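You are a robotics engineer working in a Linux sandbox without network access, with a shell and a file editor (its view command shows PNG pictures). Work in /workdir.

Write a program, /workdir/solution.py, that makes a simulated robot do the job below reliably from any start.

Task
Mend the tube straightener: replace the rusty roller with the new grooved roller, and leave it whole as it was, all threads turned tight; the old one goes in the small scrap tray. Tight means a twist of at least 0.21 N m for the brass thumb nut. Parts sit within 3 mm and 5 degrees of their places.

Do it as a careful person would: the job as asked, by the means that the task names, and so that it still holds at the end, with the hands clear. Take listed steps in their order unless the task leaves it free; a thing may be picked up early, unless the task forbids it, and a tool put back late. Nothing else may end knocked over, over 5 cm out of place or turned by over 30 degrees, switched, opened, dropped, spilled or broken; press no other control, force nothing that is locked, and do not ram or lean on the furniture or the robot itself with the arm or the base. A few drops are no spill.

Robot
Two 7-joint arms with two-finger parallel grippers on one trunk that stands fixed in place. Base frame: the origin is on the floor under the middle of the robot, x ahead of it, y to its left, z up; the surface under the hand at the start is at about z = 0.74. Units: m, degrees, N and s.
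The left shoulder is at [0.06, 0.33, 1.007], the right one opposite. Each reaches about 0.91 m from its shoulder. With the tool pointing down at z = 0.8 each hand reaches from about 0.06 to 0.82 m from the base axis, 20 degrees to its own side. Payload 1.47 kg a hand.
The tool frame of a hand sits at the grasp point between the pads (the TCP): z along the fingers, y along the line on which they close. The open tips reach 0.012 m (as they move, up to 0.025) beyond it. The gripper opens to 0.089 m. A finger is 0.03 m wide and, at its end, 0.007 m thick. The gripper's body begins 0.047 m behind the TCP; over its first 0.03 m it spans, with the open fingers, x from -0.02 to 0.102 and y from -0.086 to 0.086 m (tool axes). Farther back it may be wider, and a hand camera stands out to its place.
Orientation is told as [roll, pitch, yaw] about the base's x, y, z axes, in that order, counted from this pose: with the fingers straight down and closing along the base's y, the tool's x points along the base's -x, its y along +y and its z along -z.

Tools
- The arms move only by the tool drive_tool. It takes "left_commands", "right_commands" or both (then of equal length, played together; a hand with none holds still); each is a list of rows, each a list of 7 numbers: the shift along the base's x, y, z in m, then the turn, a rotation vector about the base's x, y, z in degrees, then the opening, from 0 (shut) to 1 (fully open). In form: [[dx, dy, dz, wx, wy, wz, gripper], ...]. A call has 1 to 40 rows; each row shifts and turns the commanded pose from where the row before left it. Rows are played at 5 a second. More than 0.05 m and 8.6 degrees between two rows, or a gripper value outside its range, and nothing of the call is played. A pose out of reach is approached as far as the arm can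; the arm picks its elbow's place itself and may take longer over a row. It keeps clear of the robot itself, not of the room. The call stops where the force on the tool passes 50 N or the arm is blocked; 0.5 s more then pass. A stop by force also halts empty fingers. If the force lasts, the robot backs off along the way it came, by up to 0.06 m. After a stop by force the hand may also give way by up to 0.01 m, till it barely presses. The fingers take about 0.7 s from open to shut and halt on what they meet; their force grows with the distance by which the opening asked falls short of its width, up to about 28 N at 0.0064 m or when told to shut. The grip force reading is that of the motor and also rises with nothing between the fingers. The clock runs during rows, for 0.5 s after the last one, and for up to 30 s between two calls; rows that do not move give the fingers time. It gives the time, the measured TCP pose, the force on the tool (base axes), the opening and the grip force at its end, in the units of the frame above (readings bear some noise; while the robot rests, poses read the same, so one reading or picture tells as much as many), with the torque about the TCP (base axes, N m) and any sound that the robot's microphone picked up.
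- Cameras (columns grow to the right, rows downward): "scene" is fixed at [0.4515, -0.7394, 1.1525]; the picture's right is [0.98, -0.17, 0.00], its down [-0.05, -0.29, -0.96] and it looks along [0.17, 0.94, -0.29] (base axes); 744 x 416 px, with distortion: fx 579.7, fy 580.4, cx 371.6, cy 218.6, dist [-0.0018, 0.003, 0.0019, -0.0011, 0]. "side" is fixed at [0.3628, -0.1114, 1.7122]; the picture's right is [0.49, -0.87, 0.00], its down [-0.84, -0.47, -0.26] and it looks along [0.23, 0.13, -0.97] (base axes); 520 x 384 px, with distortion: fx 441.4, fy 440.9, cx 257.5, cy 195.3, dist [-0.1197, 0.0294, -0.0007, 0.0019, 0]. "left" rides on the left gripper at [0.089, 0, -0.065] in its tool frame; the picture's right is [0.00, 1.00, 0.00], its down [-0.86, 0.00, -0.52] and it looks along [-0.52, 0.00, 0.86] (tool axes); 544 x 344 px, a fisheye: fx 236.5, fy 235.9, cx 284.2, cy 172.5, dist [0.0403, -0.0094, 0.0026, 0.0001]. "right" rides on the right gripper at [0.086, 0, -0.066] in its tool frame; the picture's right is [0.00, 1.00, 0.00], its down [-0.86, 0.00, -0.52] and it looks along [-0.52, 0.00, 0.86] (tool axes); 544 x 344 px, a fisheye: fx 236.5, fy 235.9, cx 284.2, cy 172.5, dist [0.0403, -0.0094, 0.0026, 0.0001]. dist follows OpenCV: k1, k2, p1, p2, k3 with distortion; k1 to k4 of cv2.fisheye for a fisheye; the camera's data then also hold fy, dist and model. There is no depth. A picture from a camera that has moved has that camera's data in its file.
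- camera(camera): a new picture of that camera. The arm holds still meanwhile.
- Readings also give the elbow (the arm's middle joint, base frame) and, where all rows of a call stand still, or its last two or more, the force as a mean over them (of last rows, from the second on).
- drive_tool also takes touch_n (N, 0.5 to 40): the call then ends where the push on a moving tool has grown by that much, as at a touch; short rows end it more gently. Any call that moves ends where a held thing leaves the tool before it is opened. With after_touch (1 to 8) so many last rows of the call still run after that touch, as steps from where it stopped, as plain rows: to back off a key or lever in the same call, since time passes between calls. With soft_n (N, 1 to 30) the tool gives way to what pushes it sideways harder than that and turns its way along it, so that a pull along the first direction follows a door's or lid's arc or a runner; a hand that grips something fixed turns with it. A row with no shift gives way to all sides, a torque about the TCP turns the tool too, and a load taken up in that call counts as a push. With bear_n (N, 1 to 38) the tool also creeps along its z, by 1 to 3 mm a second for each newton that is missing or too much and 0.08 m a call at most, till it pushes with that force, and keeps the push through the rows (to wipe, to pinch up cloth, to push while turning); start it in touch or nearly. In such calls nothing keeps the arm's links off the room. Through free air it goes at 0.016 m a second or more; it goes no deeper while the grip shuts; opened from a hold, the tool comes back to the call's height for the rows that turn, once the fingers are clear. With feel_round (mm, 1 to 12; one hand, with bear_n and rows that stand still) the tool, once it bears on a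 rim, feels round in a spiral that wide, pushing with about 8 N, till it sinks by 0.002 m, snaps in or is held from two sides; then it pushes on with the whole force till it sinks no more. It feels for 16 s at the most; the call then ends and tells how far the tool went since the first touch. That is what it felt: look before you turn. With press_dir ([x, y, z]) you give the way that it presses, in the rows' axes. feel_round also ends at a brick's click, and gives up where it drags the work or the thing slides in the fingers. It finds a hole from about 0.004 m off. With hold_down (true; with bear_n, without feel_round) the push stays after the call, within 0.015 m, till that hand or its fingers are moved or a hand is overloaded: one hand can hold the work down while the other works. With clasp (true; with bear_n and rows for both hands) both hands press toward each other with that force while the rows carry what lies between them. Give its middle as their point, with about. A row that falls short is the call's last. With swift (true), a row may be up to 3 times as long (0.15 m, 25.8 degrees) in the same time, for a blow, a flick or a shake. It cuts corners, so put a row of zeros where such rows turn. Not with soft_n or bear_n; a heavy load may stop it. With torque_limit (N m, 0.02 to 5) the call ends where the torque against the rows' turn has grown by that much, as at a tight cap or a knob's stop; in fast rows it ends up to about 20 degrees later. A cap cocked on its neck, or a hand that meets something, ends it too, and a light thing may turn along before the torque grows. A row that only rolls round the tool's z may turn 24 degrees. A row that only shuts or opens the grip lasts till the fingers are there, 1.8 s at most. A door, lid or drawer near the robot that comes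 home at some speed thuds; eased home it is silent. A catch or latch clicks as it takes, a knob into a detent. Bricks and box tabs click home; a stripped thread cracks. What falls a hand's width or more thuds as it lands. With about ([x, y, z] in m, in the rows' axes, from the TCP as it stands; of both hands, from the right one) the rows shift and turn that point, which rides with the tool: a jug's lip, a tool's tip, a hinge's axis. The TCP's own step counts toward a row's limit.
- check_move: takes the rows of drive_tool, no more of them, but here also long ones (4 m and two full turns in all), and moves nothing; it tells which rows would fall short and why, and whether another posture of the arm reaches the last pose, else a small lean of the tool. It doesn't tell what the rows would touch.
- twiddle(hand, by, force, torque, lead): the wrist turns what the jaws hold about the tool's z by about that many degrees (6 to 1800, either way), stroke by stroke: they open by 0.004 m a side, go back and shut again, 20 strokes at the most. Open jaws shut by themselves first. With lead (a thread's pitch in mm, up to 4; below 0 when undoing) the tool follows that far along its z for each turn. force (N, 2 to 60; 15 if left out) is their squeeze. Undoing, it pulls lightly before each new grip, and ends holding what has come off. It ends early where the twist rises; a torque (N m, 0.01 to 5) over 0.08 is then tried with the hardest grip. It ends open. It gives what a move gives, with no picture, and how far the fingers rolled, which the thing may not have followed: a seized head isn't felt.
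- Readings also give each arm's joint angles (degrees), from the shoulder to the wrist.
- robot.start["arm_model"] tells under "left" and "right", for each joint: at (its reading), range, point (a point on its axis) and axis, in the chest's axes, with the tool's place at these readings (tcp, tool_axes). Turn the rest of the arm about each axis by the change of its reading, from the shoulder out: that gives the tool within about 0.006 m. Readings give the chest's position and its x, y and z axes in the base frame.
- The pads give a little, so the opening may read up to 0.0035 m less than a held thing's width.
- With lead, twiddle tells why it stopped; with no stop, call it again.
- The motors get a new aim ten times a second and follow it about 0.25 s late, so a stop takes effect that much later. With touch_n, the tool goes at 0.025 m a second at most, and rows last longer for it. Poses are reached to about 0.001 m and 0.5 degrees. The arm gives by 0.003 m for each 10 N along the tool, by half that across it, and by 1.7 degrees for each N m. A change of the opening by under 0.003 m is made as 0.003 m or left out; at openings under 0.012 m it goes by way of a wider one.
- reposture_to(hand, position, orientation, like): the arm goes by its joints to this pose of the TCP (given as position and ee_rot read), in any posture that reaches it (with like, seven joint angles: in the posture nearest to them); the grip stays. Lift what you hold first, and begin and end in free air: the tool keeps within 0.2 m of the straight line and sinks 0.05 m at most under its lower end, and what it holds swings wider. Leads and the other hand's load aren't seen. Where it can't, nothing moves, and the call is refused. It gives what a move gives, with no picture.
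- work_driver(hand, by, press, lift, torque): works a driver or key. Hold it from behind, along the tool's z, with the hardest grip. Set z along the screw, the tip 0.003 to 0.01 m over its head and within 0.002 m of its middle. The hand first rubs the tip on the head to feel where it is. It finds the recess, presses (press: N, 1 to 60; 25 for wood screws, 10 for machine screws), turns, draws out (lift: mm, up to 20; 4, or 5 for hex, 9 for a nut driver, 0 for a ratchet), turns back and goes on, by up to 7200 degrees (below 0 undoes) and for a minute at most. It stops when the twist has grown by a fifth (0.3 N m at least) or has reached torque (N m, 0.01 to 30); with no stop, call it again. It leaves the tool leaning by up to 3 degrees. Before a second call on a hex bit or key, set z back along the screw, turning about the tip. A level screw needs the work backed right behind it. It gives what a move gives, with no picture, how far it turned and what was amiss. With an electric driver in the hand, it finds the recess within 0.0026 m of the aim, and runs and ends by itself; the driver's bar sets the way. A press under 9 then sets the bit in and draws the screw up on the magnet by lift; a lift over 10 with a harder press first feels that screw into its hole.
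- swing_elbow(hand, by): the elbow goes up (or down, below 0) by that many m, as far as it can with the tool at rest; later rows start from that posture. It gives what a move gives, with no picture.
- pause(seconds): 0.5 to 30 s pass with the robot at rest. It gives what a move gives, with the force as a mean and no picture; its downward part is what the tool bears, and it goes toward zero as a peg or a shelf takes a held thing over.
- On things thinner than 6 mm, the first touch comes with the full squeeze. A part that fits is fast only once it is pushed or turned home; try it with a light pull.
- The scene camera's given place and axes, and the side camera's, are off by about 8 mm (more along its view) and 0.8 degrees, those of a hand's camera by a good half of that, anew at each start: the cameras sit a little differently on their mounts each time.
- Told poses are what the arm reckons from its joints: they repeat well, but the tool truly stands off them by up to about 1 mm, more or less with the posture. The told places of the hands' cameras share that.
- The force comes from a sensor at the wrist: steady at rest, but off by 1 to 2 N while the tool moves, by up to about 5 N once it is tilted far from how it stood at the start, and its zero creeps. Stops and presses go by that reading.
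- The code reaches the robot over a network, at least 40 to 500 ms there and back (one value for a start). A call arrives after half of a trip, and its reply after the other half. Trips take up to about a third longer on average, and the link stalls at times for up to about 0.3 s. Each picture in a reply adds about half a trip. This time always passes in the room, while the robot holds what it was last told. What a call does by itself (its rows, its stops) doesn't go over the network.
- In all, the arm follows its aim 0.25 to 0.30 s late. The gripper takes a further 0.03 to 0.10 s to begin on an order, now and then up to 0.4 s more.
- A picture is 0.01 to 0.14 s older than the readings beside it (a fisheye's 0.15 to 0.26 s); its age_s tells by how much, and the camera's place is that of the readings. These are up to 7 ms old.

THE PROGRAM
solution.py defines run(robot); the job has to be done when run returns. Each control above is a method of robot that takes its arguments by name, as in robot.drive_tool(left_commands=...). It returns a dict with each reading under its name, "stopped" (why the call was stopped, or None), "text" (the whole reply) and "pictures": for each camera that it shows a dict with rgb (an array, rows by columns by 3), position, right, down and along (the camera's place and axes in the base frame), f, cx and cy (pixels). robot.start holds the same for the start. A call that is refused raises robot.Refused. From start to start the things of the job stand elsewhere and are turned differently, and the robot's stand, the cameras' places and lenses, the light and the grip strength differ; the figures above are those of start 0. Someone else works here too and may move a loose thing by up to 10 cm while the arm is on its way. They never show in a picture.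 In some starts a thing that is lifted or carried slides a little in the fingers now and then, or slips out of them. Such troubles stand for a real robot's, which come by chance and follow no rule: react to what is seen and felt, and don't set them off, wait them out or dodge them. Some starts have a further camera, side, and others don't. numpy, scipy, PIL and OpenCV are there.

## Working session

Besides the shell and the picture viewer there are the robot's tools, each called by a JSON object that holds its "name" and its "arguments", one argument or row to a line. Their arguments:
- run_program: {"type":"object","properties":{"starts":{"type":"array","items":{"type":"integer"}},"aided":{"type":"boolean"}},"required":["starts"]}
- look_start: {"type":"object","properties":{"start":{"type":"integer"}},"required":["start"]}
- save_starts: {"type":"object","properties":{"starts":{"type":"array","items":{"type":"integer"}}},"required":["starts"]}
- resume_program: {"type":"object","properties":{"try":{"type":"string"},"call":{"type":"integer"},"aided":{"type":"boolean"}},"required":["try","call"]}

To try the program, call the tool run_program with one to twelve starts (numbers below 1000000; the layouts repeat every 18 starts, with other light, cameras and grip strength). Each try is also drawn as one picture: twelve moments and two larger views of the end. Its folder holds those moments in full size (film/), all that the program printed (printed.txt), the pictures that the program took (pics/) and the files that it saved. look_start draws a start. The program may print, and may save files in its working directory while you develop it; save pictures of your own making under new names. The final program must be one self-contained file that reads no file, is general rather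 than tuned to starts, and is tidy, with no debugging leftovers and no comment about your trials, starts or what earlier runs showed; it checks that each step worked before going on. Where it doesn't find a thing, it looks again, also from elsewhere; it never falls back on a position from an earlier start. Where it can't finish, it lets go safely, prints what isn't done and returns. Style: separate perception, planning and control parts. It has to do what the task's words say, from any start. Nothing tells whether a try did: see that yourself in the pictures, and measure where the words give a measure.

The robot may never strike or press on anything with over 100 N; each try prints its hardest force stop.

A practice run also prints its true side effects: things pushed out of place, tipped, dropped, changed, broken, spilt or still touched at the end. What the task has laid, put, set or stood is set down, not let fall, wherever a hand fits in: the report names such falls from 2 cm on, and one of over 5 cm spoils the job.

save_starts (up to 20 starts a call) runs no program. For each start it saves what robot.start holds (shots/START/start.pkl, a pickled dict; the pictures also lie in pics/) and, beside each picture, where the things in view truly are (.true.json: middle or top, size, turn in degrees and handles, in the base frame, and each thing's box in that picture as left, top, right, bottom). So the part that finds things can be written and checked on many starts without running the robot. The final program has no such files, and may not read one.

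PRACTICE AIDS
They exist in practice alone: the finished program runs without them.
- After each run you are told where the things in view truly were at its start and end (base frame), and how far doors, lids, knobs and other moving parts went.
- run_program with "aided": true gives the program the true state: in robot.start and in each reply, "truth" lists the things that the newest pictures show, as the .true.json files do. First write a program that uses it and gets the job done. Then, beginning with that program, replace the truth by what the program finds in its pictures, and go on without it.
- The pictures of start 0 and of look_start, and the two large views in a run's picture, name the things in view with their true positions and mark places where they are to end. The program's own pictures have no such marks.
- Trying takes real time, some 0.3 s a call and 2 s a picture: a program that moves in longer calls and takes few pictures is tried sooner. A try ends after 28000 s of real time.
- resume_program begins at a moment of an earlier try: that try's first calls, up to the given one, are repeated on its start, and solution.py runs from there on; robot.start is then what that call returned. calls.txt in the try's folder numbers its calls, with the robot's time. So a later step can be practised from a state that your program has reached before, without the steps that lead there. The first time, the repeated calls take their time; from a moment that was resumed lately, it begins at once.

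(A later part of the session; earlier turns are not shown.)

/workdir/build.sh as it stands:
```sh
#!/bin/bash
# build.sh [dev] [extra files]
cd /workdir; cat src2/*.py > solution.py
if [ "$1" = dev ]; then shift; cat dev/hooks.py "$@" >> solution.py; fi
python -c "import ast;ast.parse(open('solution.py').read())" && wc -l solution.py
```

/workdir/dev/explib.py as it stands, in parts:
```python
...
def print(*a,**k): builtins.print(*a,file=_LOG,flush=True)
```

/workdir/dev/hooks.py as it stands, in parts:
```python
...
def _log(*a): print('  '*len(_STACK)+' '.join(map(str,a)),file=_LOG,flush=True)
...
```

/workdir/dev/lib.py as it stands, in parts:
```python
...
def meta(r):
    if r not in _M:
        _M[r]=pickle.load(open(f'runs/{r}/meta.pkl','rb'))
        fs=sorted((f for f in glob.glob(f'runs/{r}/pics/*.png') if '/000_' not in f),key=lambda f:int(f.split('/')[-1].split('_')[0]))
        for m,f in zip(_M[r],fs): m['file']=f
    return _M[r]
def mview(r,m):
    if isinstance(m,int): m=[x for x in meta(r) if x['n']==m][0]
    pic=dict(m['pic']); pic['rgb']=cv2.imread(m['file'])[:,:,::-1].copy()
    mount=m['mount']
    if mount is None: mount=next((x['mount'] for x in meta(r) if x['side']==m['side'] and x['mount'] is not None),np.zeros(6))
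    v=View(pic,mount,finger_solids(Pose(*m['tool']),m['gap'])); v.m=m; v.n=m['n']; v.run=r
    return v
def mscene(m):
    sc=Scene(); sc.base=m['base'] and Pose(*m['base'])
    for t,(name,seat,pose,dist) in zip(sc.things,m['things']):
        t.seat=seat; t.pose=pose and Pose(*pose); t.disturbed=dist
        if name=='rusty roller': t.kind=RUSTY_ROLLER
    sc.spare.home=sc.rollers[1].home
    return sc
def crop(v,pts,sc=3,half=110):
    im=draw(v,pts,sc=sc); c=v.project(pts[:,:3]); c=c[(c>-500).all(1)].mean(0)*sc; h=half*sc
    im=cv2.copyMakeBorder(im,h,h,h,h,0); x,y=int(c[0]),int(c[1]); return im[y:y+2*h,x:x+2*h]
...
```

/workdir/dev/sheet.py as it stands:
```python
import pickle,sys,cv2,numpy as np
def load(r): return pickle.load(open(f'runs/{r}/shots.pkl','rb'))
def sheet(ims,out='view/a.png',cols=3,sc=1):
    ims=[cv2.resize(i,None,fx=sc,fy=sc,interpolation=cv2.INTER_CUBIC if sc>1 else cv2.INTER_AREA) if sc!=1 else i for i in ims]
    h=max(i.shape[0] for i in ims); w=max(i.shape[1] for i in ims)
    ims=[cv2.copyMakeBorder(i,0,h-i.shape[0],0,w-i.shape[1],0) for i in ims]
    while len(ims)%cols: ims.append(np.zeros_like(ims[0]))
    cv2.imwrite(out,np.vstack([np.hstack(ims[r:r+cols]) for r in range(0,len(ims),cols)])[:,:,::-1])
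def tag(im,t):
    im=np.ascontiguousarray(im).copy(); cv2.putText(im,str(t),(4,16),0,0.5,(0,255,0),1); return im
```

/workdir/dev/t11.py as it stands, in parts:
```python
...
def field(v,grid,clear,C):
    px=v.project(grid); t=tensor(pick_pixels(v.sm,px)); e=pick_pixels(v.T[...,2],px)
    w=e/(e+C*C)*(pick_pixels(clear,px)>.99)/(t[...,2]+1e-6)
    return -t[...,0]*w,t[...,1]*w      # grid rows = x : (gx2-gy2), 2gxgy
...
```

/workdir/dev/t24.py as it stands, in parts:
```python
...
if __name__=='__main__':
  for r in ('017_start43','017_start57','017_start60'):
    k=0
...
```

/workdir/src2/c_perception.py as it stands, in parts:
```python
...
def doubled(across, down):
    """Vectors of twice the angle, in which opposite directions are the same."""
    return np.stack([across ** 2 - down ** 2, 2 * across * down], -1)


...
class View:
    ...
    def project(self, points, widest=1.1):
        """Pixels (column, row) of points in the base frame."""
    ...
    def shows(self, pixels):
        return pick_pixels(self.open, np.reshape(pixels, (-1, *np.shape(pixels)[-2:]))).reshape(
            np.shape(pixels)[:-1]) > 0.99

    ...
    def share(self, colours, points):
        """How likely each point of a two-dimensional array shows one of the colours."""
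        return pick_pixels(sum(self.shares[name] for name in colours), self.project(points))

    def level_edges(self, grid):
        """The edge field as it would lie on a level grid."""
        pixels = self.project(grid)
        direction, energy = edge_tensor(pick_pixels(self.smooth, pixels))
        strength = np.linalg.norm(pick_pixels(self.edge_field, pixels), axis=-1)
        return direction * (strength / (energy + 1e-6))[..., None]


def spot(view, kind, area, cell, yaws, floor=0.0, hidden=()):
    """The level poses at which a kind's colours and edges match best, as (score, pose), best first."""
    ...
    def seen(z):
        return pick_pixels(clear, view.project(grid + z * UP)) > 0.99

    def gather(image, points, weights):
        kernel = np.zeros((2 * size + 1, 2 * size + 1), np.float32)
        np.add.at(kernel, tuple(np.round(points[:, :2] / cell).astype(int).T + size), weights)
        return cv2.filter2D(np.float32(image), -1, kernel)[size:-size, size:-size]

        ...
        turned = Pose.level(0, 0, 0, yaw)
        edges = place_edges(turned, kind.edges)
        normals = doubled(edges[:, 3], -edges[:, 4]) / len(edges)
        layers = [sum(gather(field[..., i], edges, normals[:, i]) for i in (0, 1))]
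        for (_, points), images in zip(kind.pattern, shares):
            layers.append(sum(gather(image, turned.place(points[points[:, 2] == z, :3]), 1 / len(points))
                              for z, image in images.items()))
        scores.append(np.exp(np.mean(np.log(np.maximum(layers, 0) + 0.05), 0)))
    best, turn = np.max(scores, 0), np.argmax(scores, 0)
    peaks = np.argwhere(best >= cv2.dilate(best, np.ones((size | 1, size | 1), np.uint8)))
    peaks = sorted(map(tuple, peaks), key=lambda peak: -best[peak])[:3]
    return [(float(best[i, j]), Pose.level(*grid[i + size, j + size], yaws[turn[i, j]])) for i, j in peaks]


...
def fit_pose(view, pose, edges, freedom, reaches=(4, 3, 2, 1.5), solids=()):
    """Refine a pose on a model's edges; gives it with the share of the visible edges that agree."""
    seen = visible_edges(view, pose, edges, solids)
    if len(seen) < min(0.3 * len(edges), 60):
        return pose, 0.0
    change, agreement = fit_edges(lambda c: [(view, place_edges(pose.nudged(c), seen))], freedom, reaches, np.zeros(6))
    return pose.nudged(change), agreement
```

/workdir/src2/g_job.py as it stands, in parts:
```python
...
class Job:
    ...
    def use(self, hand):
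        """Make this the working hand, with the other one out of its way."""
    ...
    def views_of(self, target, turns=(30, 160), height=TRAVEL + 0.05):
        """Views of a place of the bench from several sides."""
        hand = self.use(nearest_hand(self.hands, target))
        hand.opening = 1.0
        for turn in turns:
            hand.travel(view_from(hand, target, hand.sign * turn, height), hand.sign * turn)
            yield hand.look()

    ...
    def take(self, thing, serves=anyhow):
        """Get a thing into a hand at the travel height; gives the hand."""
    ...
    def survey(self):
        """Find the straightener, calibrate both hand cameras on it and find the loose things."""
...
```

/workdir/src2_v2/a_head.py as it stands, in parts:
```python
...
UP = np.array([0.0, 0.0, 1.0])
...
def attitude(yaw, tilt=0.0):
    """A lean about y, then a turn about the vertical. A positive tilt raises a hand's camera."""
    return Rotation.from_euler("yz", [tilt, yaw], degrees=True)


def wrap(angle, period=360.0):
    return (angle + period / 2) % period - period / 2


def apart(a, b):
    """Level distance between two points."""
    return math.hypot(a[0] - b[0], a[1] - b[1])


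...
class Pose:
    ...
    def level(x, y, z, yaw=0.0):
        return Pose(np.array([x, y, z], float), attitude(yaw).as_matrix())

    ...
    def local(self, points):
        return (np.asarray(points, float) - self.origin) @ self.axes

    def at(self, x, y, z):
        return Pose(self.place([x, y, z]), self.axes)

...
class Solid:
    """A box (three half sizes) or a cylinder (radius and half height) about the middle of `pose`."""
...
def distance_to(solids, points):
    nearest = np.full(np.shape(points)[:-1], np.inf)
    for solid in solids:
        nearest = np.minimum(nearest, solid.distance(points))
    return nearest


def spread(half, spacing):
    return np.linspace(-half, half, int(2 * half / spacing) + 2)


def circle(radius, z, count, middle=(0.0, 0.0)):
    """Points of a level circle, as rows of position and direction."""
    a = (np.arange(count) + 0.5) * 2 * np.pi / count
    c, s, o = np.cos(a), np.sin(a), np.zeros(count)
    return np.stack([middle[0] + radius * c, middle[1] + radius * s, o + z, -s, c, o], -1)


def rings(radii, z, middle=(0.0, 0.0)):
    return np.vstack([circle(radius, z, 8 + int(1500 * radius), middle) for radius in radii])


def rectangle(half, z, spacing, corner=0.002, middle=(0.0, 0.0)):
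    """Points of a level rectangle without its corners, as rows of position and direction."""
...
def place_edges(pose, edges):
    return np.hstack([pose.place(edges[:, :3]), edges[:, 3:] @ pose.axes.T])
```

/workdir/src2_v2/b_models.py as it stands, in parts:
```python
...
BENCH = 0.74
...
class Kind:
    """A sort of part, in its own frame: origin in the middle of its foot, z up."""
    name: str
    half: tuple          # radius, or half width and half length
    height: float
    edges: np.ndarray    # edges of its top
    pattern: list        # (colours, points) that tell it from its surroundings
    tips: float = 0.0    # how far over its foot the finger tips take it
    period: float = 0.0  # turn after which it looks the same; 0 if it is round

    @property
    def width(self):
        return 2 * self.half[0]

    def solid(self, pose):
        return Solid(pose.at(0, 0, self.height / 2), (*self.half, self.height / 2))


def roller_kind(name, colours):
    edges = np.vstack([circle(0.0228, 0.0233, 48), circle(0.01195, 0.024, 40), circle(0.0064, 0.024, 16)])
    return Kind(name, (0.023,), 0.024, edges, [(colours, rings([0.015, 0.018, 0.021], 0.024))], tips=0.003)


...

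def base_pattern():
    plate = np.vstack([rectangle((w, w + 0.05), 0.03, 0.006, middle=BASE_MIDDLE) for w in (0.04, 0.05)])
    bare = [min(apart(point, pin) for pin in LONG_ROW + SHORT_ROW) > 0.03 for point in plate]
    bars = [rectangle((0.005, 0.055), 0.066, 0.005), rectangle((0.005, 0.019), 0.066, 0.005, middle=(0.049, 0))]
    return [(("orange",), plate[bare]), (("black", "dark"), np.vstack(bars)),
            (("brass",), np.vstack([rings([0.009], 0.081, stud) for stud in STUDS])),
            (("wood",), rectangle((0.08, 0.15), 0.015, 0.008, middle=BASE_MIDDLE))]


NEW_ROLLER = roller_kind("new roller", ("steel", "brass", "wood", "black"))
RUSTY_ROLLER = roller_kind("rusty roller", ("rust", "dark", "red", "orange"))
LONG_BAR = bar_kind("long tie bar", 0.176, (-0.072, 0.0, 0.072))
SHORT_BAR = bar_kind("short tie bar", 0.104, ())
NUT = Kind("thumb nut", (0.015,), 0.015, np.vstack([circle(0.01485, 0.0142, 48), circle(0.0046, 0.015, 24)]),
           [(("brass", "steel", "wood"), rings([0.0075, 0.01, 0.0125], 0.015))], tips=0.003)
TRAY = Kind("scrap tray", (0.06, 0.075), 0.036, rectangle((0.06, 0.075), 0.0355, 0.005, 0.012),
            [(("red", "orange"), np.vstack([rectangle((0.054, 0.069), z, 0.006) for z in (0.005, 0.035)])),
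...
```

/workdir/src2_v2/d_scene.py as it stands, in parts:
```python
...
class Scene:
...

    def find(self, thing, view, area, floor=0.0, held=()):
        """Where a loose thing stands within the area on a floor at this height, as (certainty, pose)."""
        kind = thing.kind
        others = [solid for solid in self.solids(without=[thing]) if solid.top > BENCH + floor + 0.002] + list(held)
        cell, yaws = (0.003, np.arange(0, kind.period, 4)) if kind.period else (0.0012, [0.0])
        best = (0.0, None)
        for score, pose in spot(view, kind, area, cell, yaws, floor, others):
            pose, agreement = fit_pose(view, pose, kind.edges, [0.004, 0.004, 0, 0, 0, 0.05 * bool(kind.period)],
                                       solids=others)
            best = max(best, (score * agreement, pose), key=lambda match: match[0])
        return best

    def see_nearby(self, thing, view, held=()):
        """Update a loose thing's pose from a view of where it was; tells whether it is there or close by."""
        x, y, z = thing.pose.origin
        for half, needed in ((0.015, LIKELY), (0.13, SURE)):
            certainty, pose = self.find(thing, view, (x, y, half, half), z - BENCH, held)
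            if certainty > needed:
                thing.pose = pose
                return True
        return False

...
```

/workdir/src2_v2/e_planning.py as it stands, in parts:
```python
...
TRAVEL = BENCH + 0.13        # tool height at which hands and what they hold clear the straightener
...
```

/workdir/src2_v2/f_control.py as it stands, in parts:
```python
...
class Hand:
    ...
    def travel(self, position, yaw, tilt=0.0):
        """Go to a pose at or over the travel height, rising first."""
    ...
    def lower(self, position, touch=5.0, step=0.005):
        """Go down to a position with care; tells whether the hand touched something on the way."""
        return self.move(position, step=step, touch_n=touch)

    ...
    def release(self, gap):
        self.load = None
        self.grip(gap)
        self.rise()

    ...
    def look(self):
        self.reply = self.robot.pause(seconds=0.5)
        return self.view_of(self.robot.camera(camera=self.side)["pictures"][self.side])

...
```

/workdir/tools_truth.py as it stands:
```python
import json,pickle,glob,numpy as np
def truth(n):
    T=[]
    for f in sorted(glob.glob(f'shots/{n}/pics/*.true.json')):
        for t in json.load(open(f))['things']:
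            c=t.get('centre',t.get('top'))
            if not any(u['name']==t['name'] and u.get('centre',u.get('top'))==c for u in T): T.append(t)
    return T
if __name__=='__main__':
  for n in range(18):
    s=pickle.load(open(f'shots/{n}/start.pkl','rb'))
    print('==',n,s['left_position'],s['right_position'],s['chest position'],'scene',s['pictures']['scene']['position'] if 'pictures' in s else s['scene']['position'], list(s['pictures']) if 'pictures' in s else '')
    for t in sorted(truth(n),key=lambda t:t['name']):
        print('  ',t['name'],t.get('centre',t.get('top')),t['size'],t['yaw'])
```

View /workdir/view/a.png

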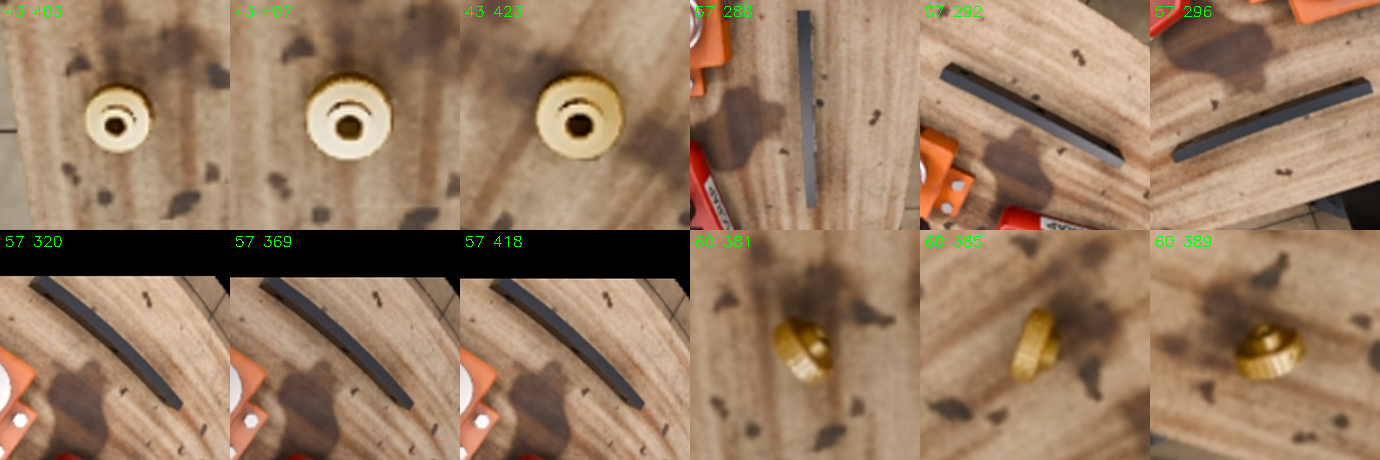

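```bash
cd /workdir
cat > dev/p2.py <<'EOF'

def _run(robot):
    job=Job(robot)
    for hand in job.hands:
        job.use(hand); s=hand.sign
        for x in (.44,.52,.62):
            for y in (-.2,-.05,.1,.25,.4):
                out=''
                for tau in (45,60,90,120,150,180):
                    ok=0
                    for tilt in (70,80):
                        rows=[];last,lr=hand.aim,hand.aim_rotation
                        way=[(np.array([x,s*y,TRAVEL]),hand.yaw+(s*tau-hand.yaw)*k,tilt*k) for k in (.25,.5,.75,1)]
                        way=[(hand.aim+(p-hand.aim)*k,a,b) for (p,a,b),k in zip(way,(.25,.5,.75,1))]+[(np.array([x,s*y,BENCH+.02]),s*tau,tilt)]
                        for p,a,b in way:
                            r=attitude(a,b); rows.append([*map(float,p-last),*map(float,(r*lr.inv()).as_rotvec(degrees=True)),1.0]); last,lr=p,r
                        t=robot.check_move(**{hand.side+'_commands':rows})['text']
                        if 'every row is in reach' in t: ok=tilt
                        else:
                            if tilt==70 and x==.52 and y==.25: _log(tau,t[:300])
                            break
                    out+=' %3d'%ok
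                _log(hand.side,x,y,out)
    job.survey()
    sc=job.scene; th=sc.spare
    hand=job.take(th); s=hand.sign
    p=np.array([sc.base.origin[0]-0.06,sc.base.origin[1]+s*0.22,TRAVEL])
    hand.travel(p,90*s,0); hand.travel(p,90*s,78); hand.look(); robot.camera(camera='scene'); _SHOTS.append(dict(_SHOTS[-1],n=-1))
    hand.lower([*p[:2],BENCH+0.04]); hand.lower([*p[:2],BENCH+0.015],touch=3,step=.002); robot.camera(camera='scene'); _SHOTS.append(dict(_SHOTS[-1],n=-1))
    hand.release(0.06); hand.look()
    for v in job.views_of(p,(90,30,130,160,200,250)): pass
    for v in job.views_of(p,(90,60,30,130,200,250),TRAVEL): pass
EOF
./build.sh dev dev/p2.py
```

```text
1431 solution.py
```

{"name": "run_program", "arguments": {
  "starts": [5],
  "aided": true
}}

```text
start 5: the program ran to its end; ended at 315 s after 455 calls; force stops 0; side effects: none; picture: runs/018_start5/film.png
truly, at the start (base frame, m): grooved roller middle [0.613, 0.098, 0.783], turned -90.0 degrees; grooved roller middle [0.59, -0.162, 0.752], turned -157.0 degrees; grooved roller middle [0.614, -0.046, 0.783], turned -90.0 degrees; grooved roller middle [0.662, 0.062, 0.783], turned -90.0 degrees; grooved roller middle [0.663, -0.01, 0.783], turned -90.0 degrees; long tie bar middle [0.613, 0.026, 0.801], turned -90.0 degrees; short tie bar middle [0.662, 0.026, 0.801], turned -90.0 degrees; brass thumb nut middle [0.613, 0.098, 0.813], turned -90.0 degrees; brass thumb nut middle [0.614, -0.046, 0.813], turned -90.0 degrees; brass thumb nut middle [0.662, 0.062, 0.813], turned -90.0 degrees; brass thumb nut middle [0.663, -0.01, 0.813], turned -90.0 degrees; rusty roller middle [0.613, 0.026, 0.783], turned -90.0 degrees; strt scrap top [0.692, 0.3, 0.744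], turned -57.0 degrees; small scrap tray middle [0.692, 0.3, 0.758], turned -57.0 degrees
truly, at the end (base frame, m): grooved roller middle [0.613, 0.098, 0.783], turned -90.0 degrees; grooved roller middle [0.557, -0.18, 0.763], turned 179.0 degrees; grooved roller middle [0.614, -0.046, 0.783], turned -90.0 degrees; grooved roller middle [0.662, 0.062, 0.783], turned -90.0 degrees; grooved roller middle [0.663, -0.01, 0.783], turned -90.0 degrees; long tie bar middle [0.613, 0.026, 0.801], turned -90.0 degrees; short tie bar middle [0.662, 0.026, 0.801], turned -90.0 degrees; brass thumb nut middle [0.613, 0.098, 0.813], turned -90.0 degrees; brass thumb nut middle [0.614, -0.046, 0.813], turned -90.0 degrees; brass thumb nut middle [0.662, 0.062, 0.813], turned -90.0 degrees; brass thumb nut middle [0.663, -0.01, 0.813], turned -90.0 degrees; rusty roller middle [0.613, 0.026, 0.783], turned -90.0 degrees; strt scrap top [0.692, 0.3, 0.744], turned -57.0 degrees; leaflet middle [0.932, -0.081, 0.873], turned -83.0 degrees
```

```bash
cd /workdir && grep -E "^(left|right|[0-9]+ )" runs/018_start5/log.txt | cut -c1-330; grep -E "^ *#" runs/018_start5/log.txt | tail -21 | head -9 | cut -c1-230; cat > dev/t25.py <<'EOF'
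exec(open('dev/lib.py').read())
r='018_start5'; ims=[]; sc=[]
for m in meta(r):
    if m['n']==-1: sc.append(cv2.imread(m['file'])[:,:,::-1]); continue
    t=[t for t in m['truth'] if 'centre' in t and t['tilt']>60 and 'roller' in t['name']]
    if not t or m['load'] is not None: continue
    v=mview(r,m); p=v.project(np.array(t[0]['centre'])); h=45
    if p[0]<0: continue
    im=cv2.copyMakeBorder(v.rgb,h,h,h,h,0)[int(p[1]):int(p[1])+2*h,int(p[0]):int(p[0])+2*h]
    ims.append(tag(cv2.resize(im,(248,248),interpolation=cv2.INTER_CUBIC),m['n']))
sheet(ims[-12:],'view/a.png',cols=6); a=cv2.imread('view/a.png'); cv2.imwrite('view/a.png',np.vstack([np.hstack(sc)[:,:,::-1],a]))
EOF
python dev/t25.py
```

```text
left 0.44 -0.2   80  80  80  80  70  80
left 0.44 -0.05   80  80  80  80  80  80
left 0.44 0.1   80  80  80  80  70  80
left 0.44 0.25   80  80  80  80  80   0
left 0.44 0.4   80  80  80  80  80  80
left 0.52 -0.2    0  80  80  80  80  70
left 0.52 -0.05   80  80  80  80  80  80
left 0.52 0.1   80  80  80  80  80  80
left 0.52 0.25   80  80  80  80  80  70
left 0.52 0.4   70  80  80  80  80  80
left 0.62 -0.2    0   0  80  80  80  80
left 0.62 -0.05    0  70  80  80  80  80
left 0.62 0.1    0  80  80  80  80  80
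left 0.62 0.25    0  70  80  80  80  80
left 0.62 0.4    0   0  80  80  80  80
right 0.44 -0.2   80  80  80  80  70  80
right 0.44 -0.05   80  80  80  80  80  80
right 0.44 0.1   80  80  80  80  70  80
right 0.44 0.25   80  80  80  80  80   0
right 0.44 0.4   80  80  80  80  80  80
right 0.52 -0.2    0  80  80  80  80  70
right 0.52 -0.05   80  80  80  80  80  80
right 0.52 0.1   80  80  80  80  80  80
right 0.52 0.25   80  80  80  80  80  80
right 0.52 0.4   70  80  80  80  80  80
right 0.62 -0.2    0   0  80  80  80  80
right 0.62 -0.05    0  70  80  80  80  80
right 0.62 0.1    0  80  80  80  80  80
right 0.62 0.25    0  70  80  80  80  80
right 0.62 0.4    0   0  80  80  80  80
    #389 t228 r n21 {'touch_n': 5.0} p [0.5918, -0.1628, 0.767] e [0.1, 0.0, -60.0] F [-0.1, 0.4, 0.1] Mz 0.0 gap 0.0701 gf 0.1 q [7, 33, 11, 107, -9, 40, -96]  
  #390 t229 r n1  p [0.5915, -0.1631, 0.7668] e [0.1, 0.0, -60.0] F [-0.7, -0.1, 2.0] Mz 0.03 gap 0.0456 gf 28.1 q [7, 33, 11, 107, -10, 40, -96]  
  #391 t232 r n11  p [0.5914, -0.1628, 0.87] e [0.1, 0.0, -60.1] F [0.1, 0.0, -2.9] Mz 0.0 gap 0.0456 gf 27.1 q [5, 23, 14, 104, -6, 54, -98]  
#395 t236 r n4  p [0.5553, -0.1941, 0.8704] e [0.1, 0.0, -89.7] F [-0.4, -0.1, -2.6] Mz -0.01 gap 0.0456 gf 28.5 q [6, 15, 10, 115, -3, 50, -73]  
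#397 t240 r n11  p [0.5556, -0.194, 0.8711] e [-0.7, 77.9, -90.6] F [0.3, 0.4, -1.8] Mz 0.04 gap 0.0456 gf 28.0 q [-29, 35, 20, 113, 66, 78, -143]  
#401 t247 r n18 {'touch_n': 5.0} p [0.5555, -0.1939, 0.7797] e [-0.7, 77.8, -90.6] F [0.2, 0.4, -2.0] Mz 0.03 gap 0.0456 gf 28.5 q [-27, 48, 19, 108, 65, 74, -150]  
#402 t248 r n13 {'touch_n': 3} p [0.5554, -0.1936, 0.7763] e [-0.7, 77.8, -90.7] F [0.1, 0.1, -1.5] Mz 0.03 gap 0.0456 gf 27.4 q [-27, 49, 18, 108, 65, 73, -151] stopped in row 4 (right hand): TOUCH 
#404 t250 r n1  p [0.5556, -0.1935, 0.7765] e [-0.6, 77.8, -90.5] F [0.1, -0.4, 0.7] Mz 0.02 gap 0.0605 gf 0.1 q [-27, 49, 19, 108, 65, 74, -151]  
#405 t253 r n10  p [0.5554, -0.1939, 0.8705] e [-0.7, 77.8, -90.7] F [0.2, 0.1, 0.8] Mz 0.02 gap 0.0605 gf 0.0 q [-30, 35, 21, 113, 66, 77, -143]  
```

View /workdir/view/a.png

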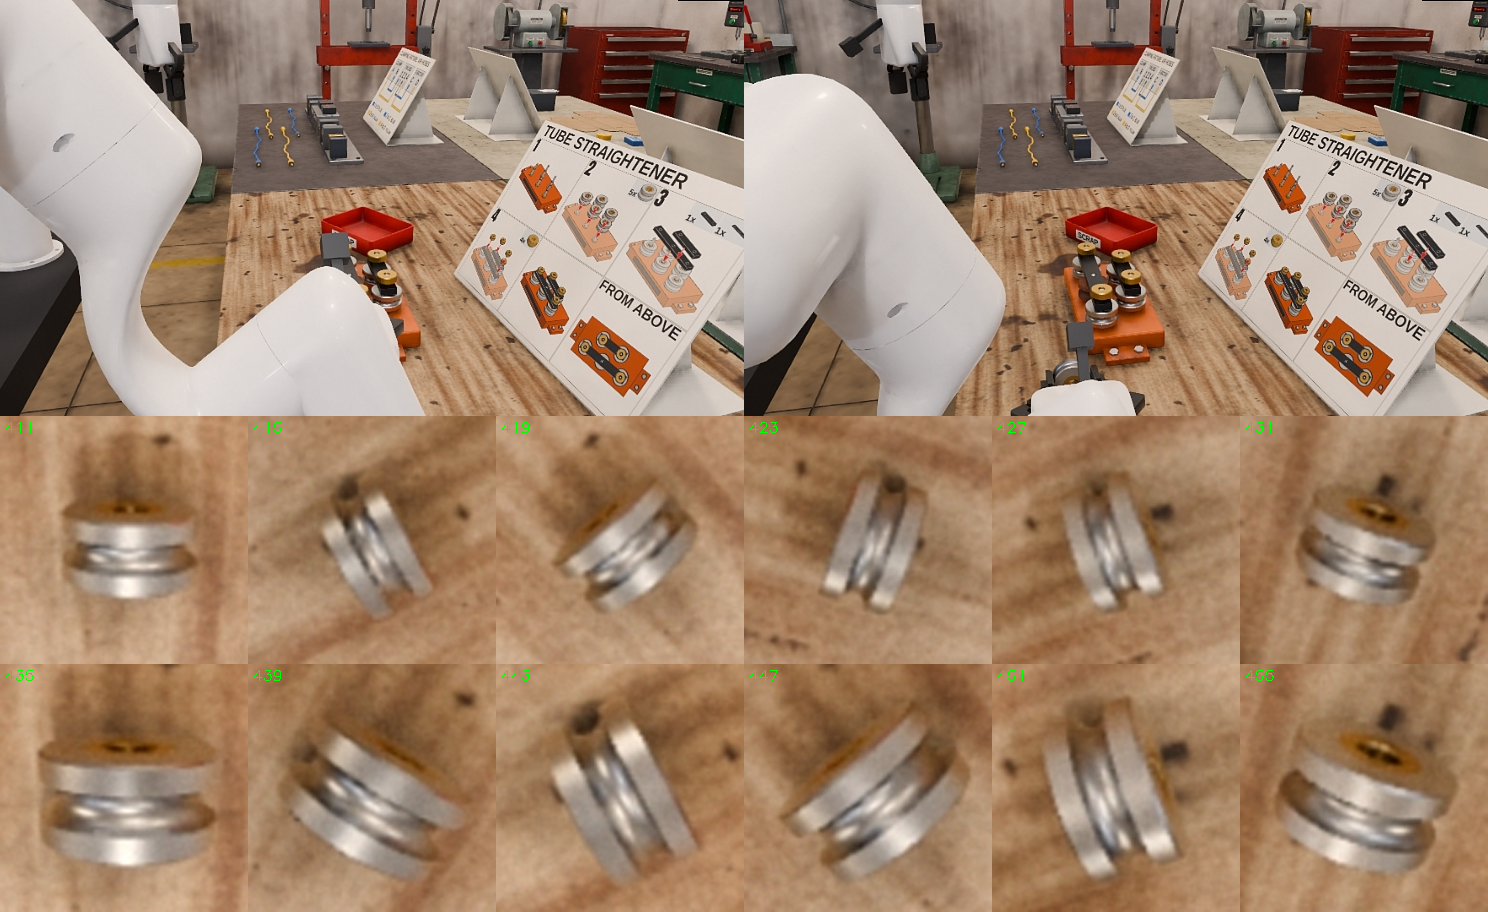

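```bash
cd /workdir && cat > dev/t26.py <<'EOF'
exec(open('dev/lib.py').read())
import time
def ridges(s, eye):
    if len(s.half) == 2:
        radius, half = s.half
        x, y, _ = s.pose.local(eye)
        b, o = math.atan2(y, x), math.acos(min(1,radius / math.hypot(x, y)))
        corners = [(radius*math.cos(b+k*o), radius*math.sin(b+k*o)) for k in (-1, 1)]
        rims = [circle(radius, z, 8+int(2000*radius)) for z in (-half, half)]
    else:
        half=s.half[2]
        corners = [(a*s.half[0], b*s.half[1]) for a in (-1,1) for b in (-1,1)]
        rims = [rectangle(s.half, z, 0.003) for z in (-half, half)]
    up = np.array([[*c, z, 0, 0, 1] for c in corners for z in spread(half - 0.001, 0.003)])
    return place_edges(s.pose, np.vstack(rims + [up]))
def seen_edges(body, eye, outline):
    edges = np.vstack([ridges(s,eye) for s in body])
    rays = eye - edges[:, :3]; rays/=np.linalg.norm(rays,axis=1,keepdims=True)
    along = edges[:, None, :3] + rays[:, None] * np.linspace(-0.04*outline, 0.04, 81)[:, None]
    return edges[distance_to(body, along).min(1) > -0.0003]
RIM=Rotation.from_euler('x',-90,degrees=True).as_matrix()
def wheel(R,parts): return [Solid(Pose(np.array([0,y,R]),RIM),(r,t/2)) for r,y,t in parts]
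B={'nut':wheel(.015,[(.0149,-.0025,.0095),(.0075,.005,.005)]),'roller':wheel(.023,[(.023,-.00875,.0065),(.023,.00875,.0065),(.0175,0,.011)]),'bar':[Solid(Pose.level(0,0,.012),(.005,.088,.012))]}
def cases():
  for r,key in (('017_start57','bar'),('017_start60','nut'),('018_start5','roller')):
    k=0
    for m in meta(r):
        t=[t for t in (m['truth'] or []) if 'centre' in t and 60<t['tilt']<120 and key in t['name']]
        if not t or m['load'] is not None or m['n']<0: continue
        t=t[0]; v=mview(r,m); p=v.project(np.array(t['centre']))
        if not v.shows(p[None,None])[0,0] or np.linalg.norm(v.origin-t['centre'])>0.33: continue
        k+=1
        if k>(12 if key=='roller' else 5): break
        yield key,v,t
if __name__=='__main__':
  ims=[]
  for key,v,t in cases():
    out=''
    for outline in (0,1):
        res=[]; t0=time.time()
        for yaw in np.arange(0,360 if key=='nut' else 180,20) if key!='bar' else [3]:
            pose=Pose.level(t['centre'][0]+.002,t['centre'][1]-.002,BENCH,yaw)
            for reaches in ((6,4),(3,2,1.5)):
                e=seen_edges(B[key],pose.local(v.origin),outline); pose,a=fit_pose(v,pose,e,[.004,.004,0,0,0,.2],reaches)
            res.append((a,pose,e))
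        res.sort(key=lambda x:-x[0]); a,pose,e=res[0]; per=360 if key=='nut' else 180
        other=[x[0] for x in res if abs(wrap(x[1].yaw-pose.yaw,per))>10]
        out+=' | a %.2f next %.2f yaw %4.0f err %.1f n %d %.1fs'%(a,max(other+[0]),wrap(pose.yaw,per),1e3*apart(pose.origin,t['centre']),len(e),time.time()-t0)
        if v.n in(288,292,381,385,389,411,415,431,447): ims.append(cv2.resize(crop(v,place_edges(pose,e),6 if key!='bar' else 3,40 if key!='bar' else 90),(240,240),interpolation=cv2.INTER_AREA))
    print(key,v.n,t['yaw'],out)
  sheet(ims,'view/a.png',cols=6)
EOF
python dev/t26.py
```

```text
bar 288 -90.0  | a 0.65 next 0.00 yaw    0 err 1.2 n 218 0.0s | a 0.65 next 0.00 yaw    0 err 1.2 n 161 0.0s
bar 292 -90.0  | a 0.85 next 0.00 yaw    0 err 1.4 n 205 0.0s | a 0.87 next 0.00 yaw    0 err 1.2 n 146 0.0s
bar 296 -90.0  | a 0.83 next 0.00 yaw    0 err 1.3 n 205 0.0s | a 0.90 next 0.00 yaw    0 err 1.4 n 146 0.0s
bar 320 -90.0  | a 0.80 next 0.00 yaw    1 err 1.4 n 217 0.0s | a 0.90 next 0.00 yaw    1 err 1.6 n 146 0.0s
bar 369 -90.0  | a 0.78 next 0.00 yaw    1 err 1.5 n 217 0.0s | a 0.89 next 0.00 yaw    1 err 1.7 n 146 0.0s
nut 381 129.0  | a 0.39 next 0.39 yaw  127 err 4.8 n 77 0.2s | a 0.39 next 0.34 yaw  -53 err 0.3 n 58 0.2s
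nut 385 129.0  | a 0.51 next 0.21 yaw  -53 err 0.6 n 119 0.2s | a 0.52 next 0.29 yaw  -53 err 0.6 n 118 0.2s
nut 389 129.0  | a 0.39 next 0.26 yaw  -53 err 0.3 n 101 0.2s | a 0.45 next 0.30 yaw  -53 err 0.2 n 58 0.2s
roller 407 179.0  | a 0.46 next 0.20 yaw   -0 err 1.6 n 189 0.2s | a 0.48 next 0.22 yaw    0 err 1.5 n 107 0.2s
roller 411 179.0  | a 0.36 next 0.15 yaw   -1 err 0.8 n 189 0.2s | a 0.32 next 0.15 yaw   -2 err 1.0 n 107 0.2s
roller 415 179.0  | a 0.31 next 0.17 yaw   -3 err 0.7 n 191 0.2s | a 0.24 next 0.17 yaw   -2 err 1.6 n 110 0.2s
roller 419 179.0  | a 0.35 next 0.18 yaw   -1 err 1.0 n 189 0.2s | a 0.35 next 0.18 yaw   -0 err 0.4 n 107 0.2s
roller 423 179.0  | a 0.37 next 0.20 yaw    1 err 4.2 n 209 0.2s | a 0.34 next 0.23 yaw   -0 err 4.1 n 135 0.2s
roller 427 179.0  | a 0.32 next 0.18 yaw    0 err 3.2 n 189 0.2s | a 0.29 next 0.20 yaw   -2 err 0.1 n 107 0.2s
roller 431 179.0  | a 0.44 next 0.24 yaw   -1 err 0.7 n 185 0.2s | a 0.49 next 0.23 yaw   -1 err 0.7 n 102 0.2s
roller 435 179.0  | a 0.32 next 0.14 yaw    1 err 0.7 n 186 0.2s | a 0.33 next 0.14 yaw   -1 err 0.9 n 105 0.2s
roller 439 179.0  | a 0.29 next 0.17 yaw    1 err 0.9 n 188 0.2s | a 0.27 next 0.17 yaw   -1 err 1.2 n 105 0.2s
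roller 443 179.0  | a 0.40 next 0.14 yaw   -1 err 1.0 n 206 0.2s | a 0.31 next 0.16 yaw   -1 err 1.3 n 124 0.2s
roller 447 179.0  | a 0.32 next 0.13 yaw   -1 err 1.1 n 189 0.2s | a 0.29 next 0.12 yaw    1 err 0.5 n 107 0.2s
roller 451 179.0  | a 0.27 next 0.16 yaw   -1 err 2.8 n 189 0.2s | a 0.23 next 0.18 yaw   -5 err 3.2 n 107 0.2s
```

View /workdir/view/a.png

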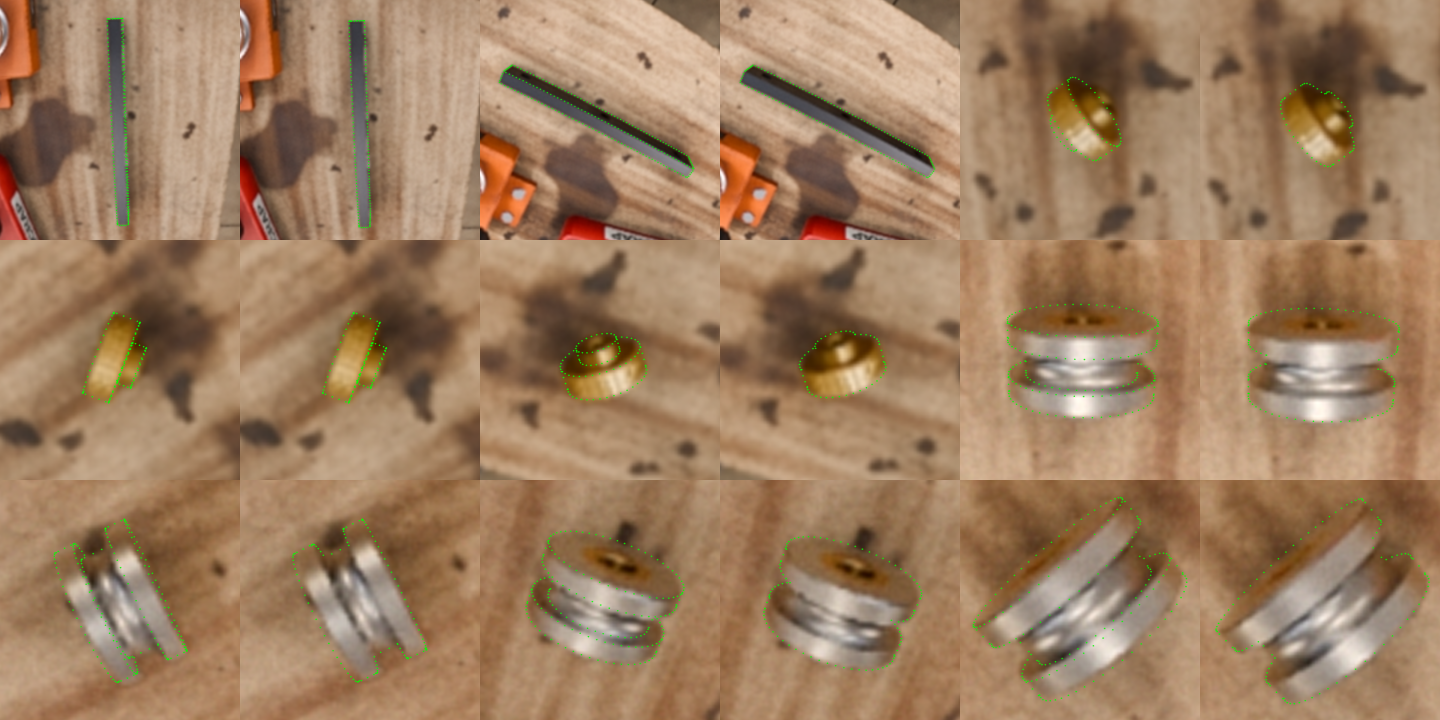

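```bash
cd /workdir && python - <<'EOF'
p='src2/b_models.py'; s=open(p).read()
s=s.replace('''    """A sort of part, in its own frame: origin in the middle of its foot, z up."""''','''    """A sort of part as it stands or lies, in its own frame: origin in the middle of its foot, z up."""''')
s=s.replace('''    period: float = 0.0  # turn after which it looks the same; 0 if it is round
''','''    period: float = 0.0  # turn after which it looks the same; 0 if it is round
    tilts: tuple = (0, 20, 30, 45)      # leans of the tool with which it can be taken from the bench
    tumbled: tuple = ()  # the other ways in which it may come to lie after a fall
''')
old=s[s.index('def roller_kind'):s.index('def base_pattern')]
new='''def arches(radius, ys, axle, span):
    """Upper arcs of circles round a level axle along y, as rows of position and direction."""
    a = np.radians(np.linspace(-span, span, int(span * radius * 20)))
    s, c, o = np.sin(a), np.cos(a), np.zeros(len(a))
    return np.vstack([np.stack([radius * s, o + y, axle + radius * c, c, o, -s], -1) for y in ys])


def roller_kind(name, colours, rim_colours):
    on_rim = Kind(name, (0.023, 0.012), 0.046, arches(0.023, (-0.0118, -0.0055, 0.0055, 0.0118), 0.023, 50),
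                  [(rim_colours, arches(0.023, (-0.009, 0.009), 0.023, 40))], tips=0.01, period=180.0, tilts=(0,))
    edges = np.vstack([circle(0.0228, 0.0233, 48), circle(0.01195, 0.024, 40), circle(0.0064, 0.024, 16)])
    return Kind(name, (0.023,), 0.024, edges, [(colours, rings([0.015, 0.018, 0.021], 0.024))],
                tips=0.003, tumbled=(on_rim,))


def bar_kind(name, length, holes):
    def lying(half, height, **more):
        return Kind(name, (half, length / 2), height, rectangle((half - 0.0001, length / 2 - 0.0001), height, 0.003),
                    [(("black", "dark", "steel"), rectangle((half - 0.004, length / 2 - 0.004), height, 0.004))],
                    period=180.0, **more)

    bar = lying(0.012, 0.01, tips=0.0018, tumbled=(lying(0.005, 0.024, tips=0.019, tilts=(0,)),))
    bar.edges = np.vstack([bar.edges, *[circle(0.0043, 0.01, 20, (0.0, y)) for y in holes]])
    return bar


def nut_kind(name):
    """A knurled disc on a narrow collar. On its rim, the collar points along y."""
    colours, bore = ("brass", "steel", "wood"), circle(0.0046, 0.015, 24)
    on_head = Kind(name, (0.015,), 0.015, np.vstack([circle(0.01485, 0.0092, 48), circle(0.0075, 0.015, 24), bore]),
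                   [(colours, rings([0.01, 0.0125], 0.01))], tips=0.001, tilts=(-15,))
    edges = np.vstack([arches(0.015, (-0.0075, 0.0025), 0.015, 70), arches(0.0075, [0.0075], 0.015, 90)])
    on_rim = Kind(name, (0.015, 0.0075), 0.03, edges, [(("brass",), arches(0.015, (-0.005, 0.0), 0.015, 60))],
                  tips=0.005, period=360.0, tilts=(0,))
    return Kind(name, (0.015,), 0.015, np.vstack([circle(0.01485, 0.0142, 48), bore]),
                [(colours, rings([0.0075, 0.01, 0.0125], 0.015))], tips=0.003, tumbled=(on_head, on_rim))


'''
s=s.replace(old,new)
s=s.replace('roller_kind("new roller", ("steel", "brass", "wood", "black"))','roller_kind("new roller", ("steel", "brass", "wood", "black"), ("steel", "black"))')
s=s.replace('roller_kind("rusty roller", ("rust", "dark", "red", "orange"))','roller_kind("rusty roller", ("rust", "dark", "red", "orange"), ("rust", "dark", "red", "orange"))')
old=s[s.index('NUT = Kind('):s.index('TRAY = Kind')]
s=s.replace(old,'NUT = nut_kind("thumb nut")\n')
open(p,'w').write(s)

p='src2/c_perception.py'; s=open(p).read()
old=s[s.index('    def gather(image, points, weights):'):s.index('    best, turn = np.max(scores')]
new='''    def levels(points):
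        return top + 0.004 * np.round((points[:, 2] - top) / 0.004)

    def gather(images, points, weights):
        """Per cell, the weighted mean of what lies at the points; `images` are by height."""
        total = 0.0
        for z, image in images.items():
            kernel, level = np.zeros((2 * size + 1, 2 * size + 1), np.float32), levels(points) == z
            np.add.at(kernel, tuple(np.round(points[level, :2] / cell).astype(int).T + size), weights[level])
            total = total + cv2.filter2D(np.float32(image), -1, kernel)[size:-size, size:-size]
        return total / len(points)

    shares = [{z: np.where(seen(z), view.share(colours, grid + z * UP), 0.2) for z in np.unique(levels(points))}
              for colours, points in kind.pattern]
    fields = {z: view.level_edges(grid + z * UP) * seen(z)[..., None] for z in np.unique(levels(kind.edges))}
    scores = []
    for yaw in yaws:
        turned = Pose.level(0, 0, 0, yaw)
        edges = place_edges(turned, kind.edges)
        normals = doubled(edges[:, 3], -edges[:, 4]) / (edges[:, 3:4] ** 2 + edges[:, 4:5] ** 2 + 1e-9)
        layers = [sum(gather({z: field[..., i] for z, field in fields.items()}, edges, normals[:, i]) for i in (0, 1))]
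        layers += [gather(images, place_edges(turned, points), np.ones(len(points)))
                   for (_, points), images in zip(kind.pattern, shares)]
        scores.append(np.exp(np.mean(np.log(np.maximum(layers, 0) + 0.05), 0)))
'''
s=s.replace(old,new); open(p,'w').write(s)

p='src2/d_scene.py'; s=open(p).read()
old=s[s.index('    def find(self'):s.index('    def see_nearby')]
new='''    def find(self, thing, kind, view, area, floor=0.0, held=()):
        """Where a loose thing, lying as `kind`, is within the area on a floor at this height, as (certainty, pose)."""
        others = [solid for solid in self.solids(without=[thing]) if solid.top > BENCH + floor + 0.002] + list(held)
        cell, yaws = max(0.0012, min(0.003, max(kind.half) / 15)), [0.0]
        if kind.period:
            yaws = np.arange(0, kind.period, 4 if cell > 0.002 else 15)
        best = (0.0, None)
        for score, pose in spot(view, kind, area, cell, yaws, floor, others):
            pose, agreement = fit_pose(view, pose, kind.edges, [0.004, 0.004, 0, 0, 0, 0.1 * bool(kind.period)],
                                       solids=others)
            best = max(best, (score * agreement, pose), key=lambda match: match[0])
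        return best

'''
s=s.replace(old,new); open(p,'w').write(s)
EOF
cat > dev/t27.py <<'EOF'
exec(open('dev/lib.py').read())
import time
def cases():
  for r,key,lo,hi,N in (('017_start57','bar',60,120,4),('017_start60','nut',60,120,6),('017_start43','nut',150,181,6),('018_start5','roller',60,120,12)):
    k=0
    for m in meta(r):
        t=[t for t in (m['truth'] or []) if 'centre' in t and lo<t['tilt']<hi and key in t['name']]
        if not t or m['load'] is not None or m['n']<0: continue
        t=t[0]; v=mview(r,m); p=v.project(np.array(t['centre']))
        if not v.shows(p[None,None])[0,0] or np.linalg.norm(v.origin-t['centre'])>0.33: continue
        k+=1
        if k>N: break
        yield key,v,t
if __name__=='__main__':
  for key,v,t in cases():
    sc=mscene(v.m); K={'bar':LONG_BAR,'nut':NUT,'roller':NEW_ROLLER}[key]
    th=min([x for x in sc.things if x.kind is K and not x.seat],key=lambda x:apart(x.pose.origin,t['centre']) if x.pose else 0)
    out=''
    for k in (K,*K.tumbled):
        t0=time.time(); c,p=sc.find(th,k,v,(*t['centre'][:2],.13,.13))
        out+=' | %.2f err %5.1f yaw %4.0f %.1fs'%(c,1e3*apart(p.origin,t['centre']),p.yaw,time.time()-t0) if p else ' | none'
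    print(key,v.n,t['tilt'],out)
EOF
python dev/t27.py
```

```text
bar 288 90  | 0.15 err 132.3 yaw   -0 0.3s | 0.57 err   1.2 yaw    0 0.2s
bar 292 90  | 0.19 err   3.3 yaw    1 0.2s | 0.74 err   1.4 yaw    0 0.2s
bar 296 90  | 0.16 err   3.4 yaw    0 0.3s | 0.68 err   1.1 yaw    0 0.2s
bar 320 90  | 0.15 err 142.4 yaw    0 0.3s | 0.67 err   1.3 yaw    1 0.2s
nut 381 90  | 0.15 err  11.1 yaw   -0 0.1s | 0.10 err  68.6 yaw   -0 0.1s | 0.20 err   5.9 yaw  121 1.3s
nut 385 90  | 0.15 err  66.9 yaw   -0 0.1s | 0.10 err  32.6 yaw   -0 0.1s | 0.36 err   1.8 yaw  -50 1.3s
nut 389 90  | 0.15 err  65.0 yaw   -0 0.1s | 0.10 err  37.9 yaw   -0 0.1s | 0.37 err   4.3 yaw  129 1.3s
nut 403 180  | 0.48 err   2.9 yaw   -0 0.1s | 0.63 err   0.5 yaw   -0 0.1s | 0.13 err 118.1 yaw   88 1.3s
nut 407 180  | 0.47 err   1.0 yaw   -0 0.1s | 0.62 err   0.8 yaw   -0 0.1s | 0.10 err 104.9 yaw   90 1.3s
nut 423 180  | 0.43 err   2.6 yaw   -0 0.1s | 0.64 err   0.4 yaw   -0 0.1s | 0.11 err  64.8 yaw   89 1.3s
roller 407 90  | 0.07 err   7.3 yaw   -0 0.1s | 0.42 err   1.7 yaw   -0 0.3s
roller 411 90  | 0.09 err 125.8 yaw   -0 0.1s | 0.37 err   2.4 yaw    1 0.3s
roller 415 90  | 0.08 err 135.5 yaw   -0 0.1s | 0.34 err   2.9 yaw   -4 0.3s
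roller 419 90  | 0.07 err  94.2 yaw   -0 0.1s | 0.37 err   1.8 yaw   -1 0.2s
roller 423 90  | 0.07 err  96.6 yaw   -0 0.1s | 0.37 err   4.2 yaw   -2 0.3s
roller 427 90  | 0.07 err  13.3 yaw   -0 0.1s | 0.41 err   3.8 yaw   -4 0.3s
roller 431 90  | 0.08 err  16.3 yaw   -0 0.1s | 0.34 err   0.2 yaw    1 0.3s
roller 435 90  | 0.06 err 123.2 yaw   -0 0.1s | 0.29 err   3.1 yaw    4 0.3s
roller 439 90  | 0.07 err 123.7 yaw   -0 0.1s | 0.29 err   0.6 yaw   -2 0.3s
roller 443 90  | 0.08 err 125.6 yaw   -0 0.1s | 0.33 err   4.5 yaw   -1 0.2s
roller 447 90  | 0.06 err 128.6 yaw   -0 0.1s | 0.31 err   0.2 yaw   -3 0.3s
roller 451 90  | 0.07 err  81.0 yaw   -0 0.1s | 0.34 err   1.8 yaw   -2 0.3s
```

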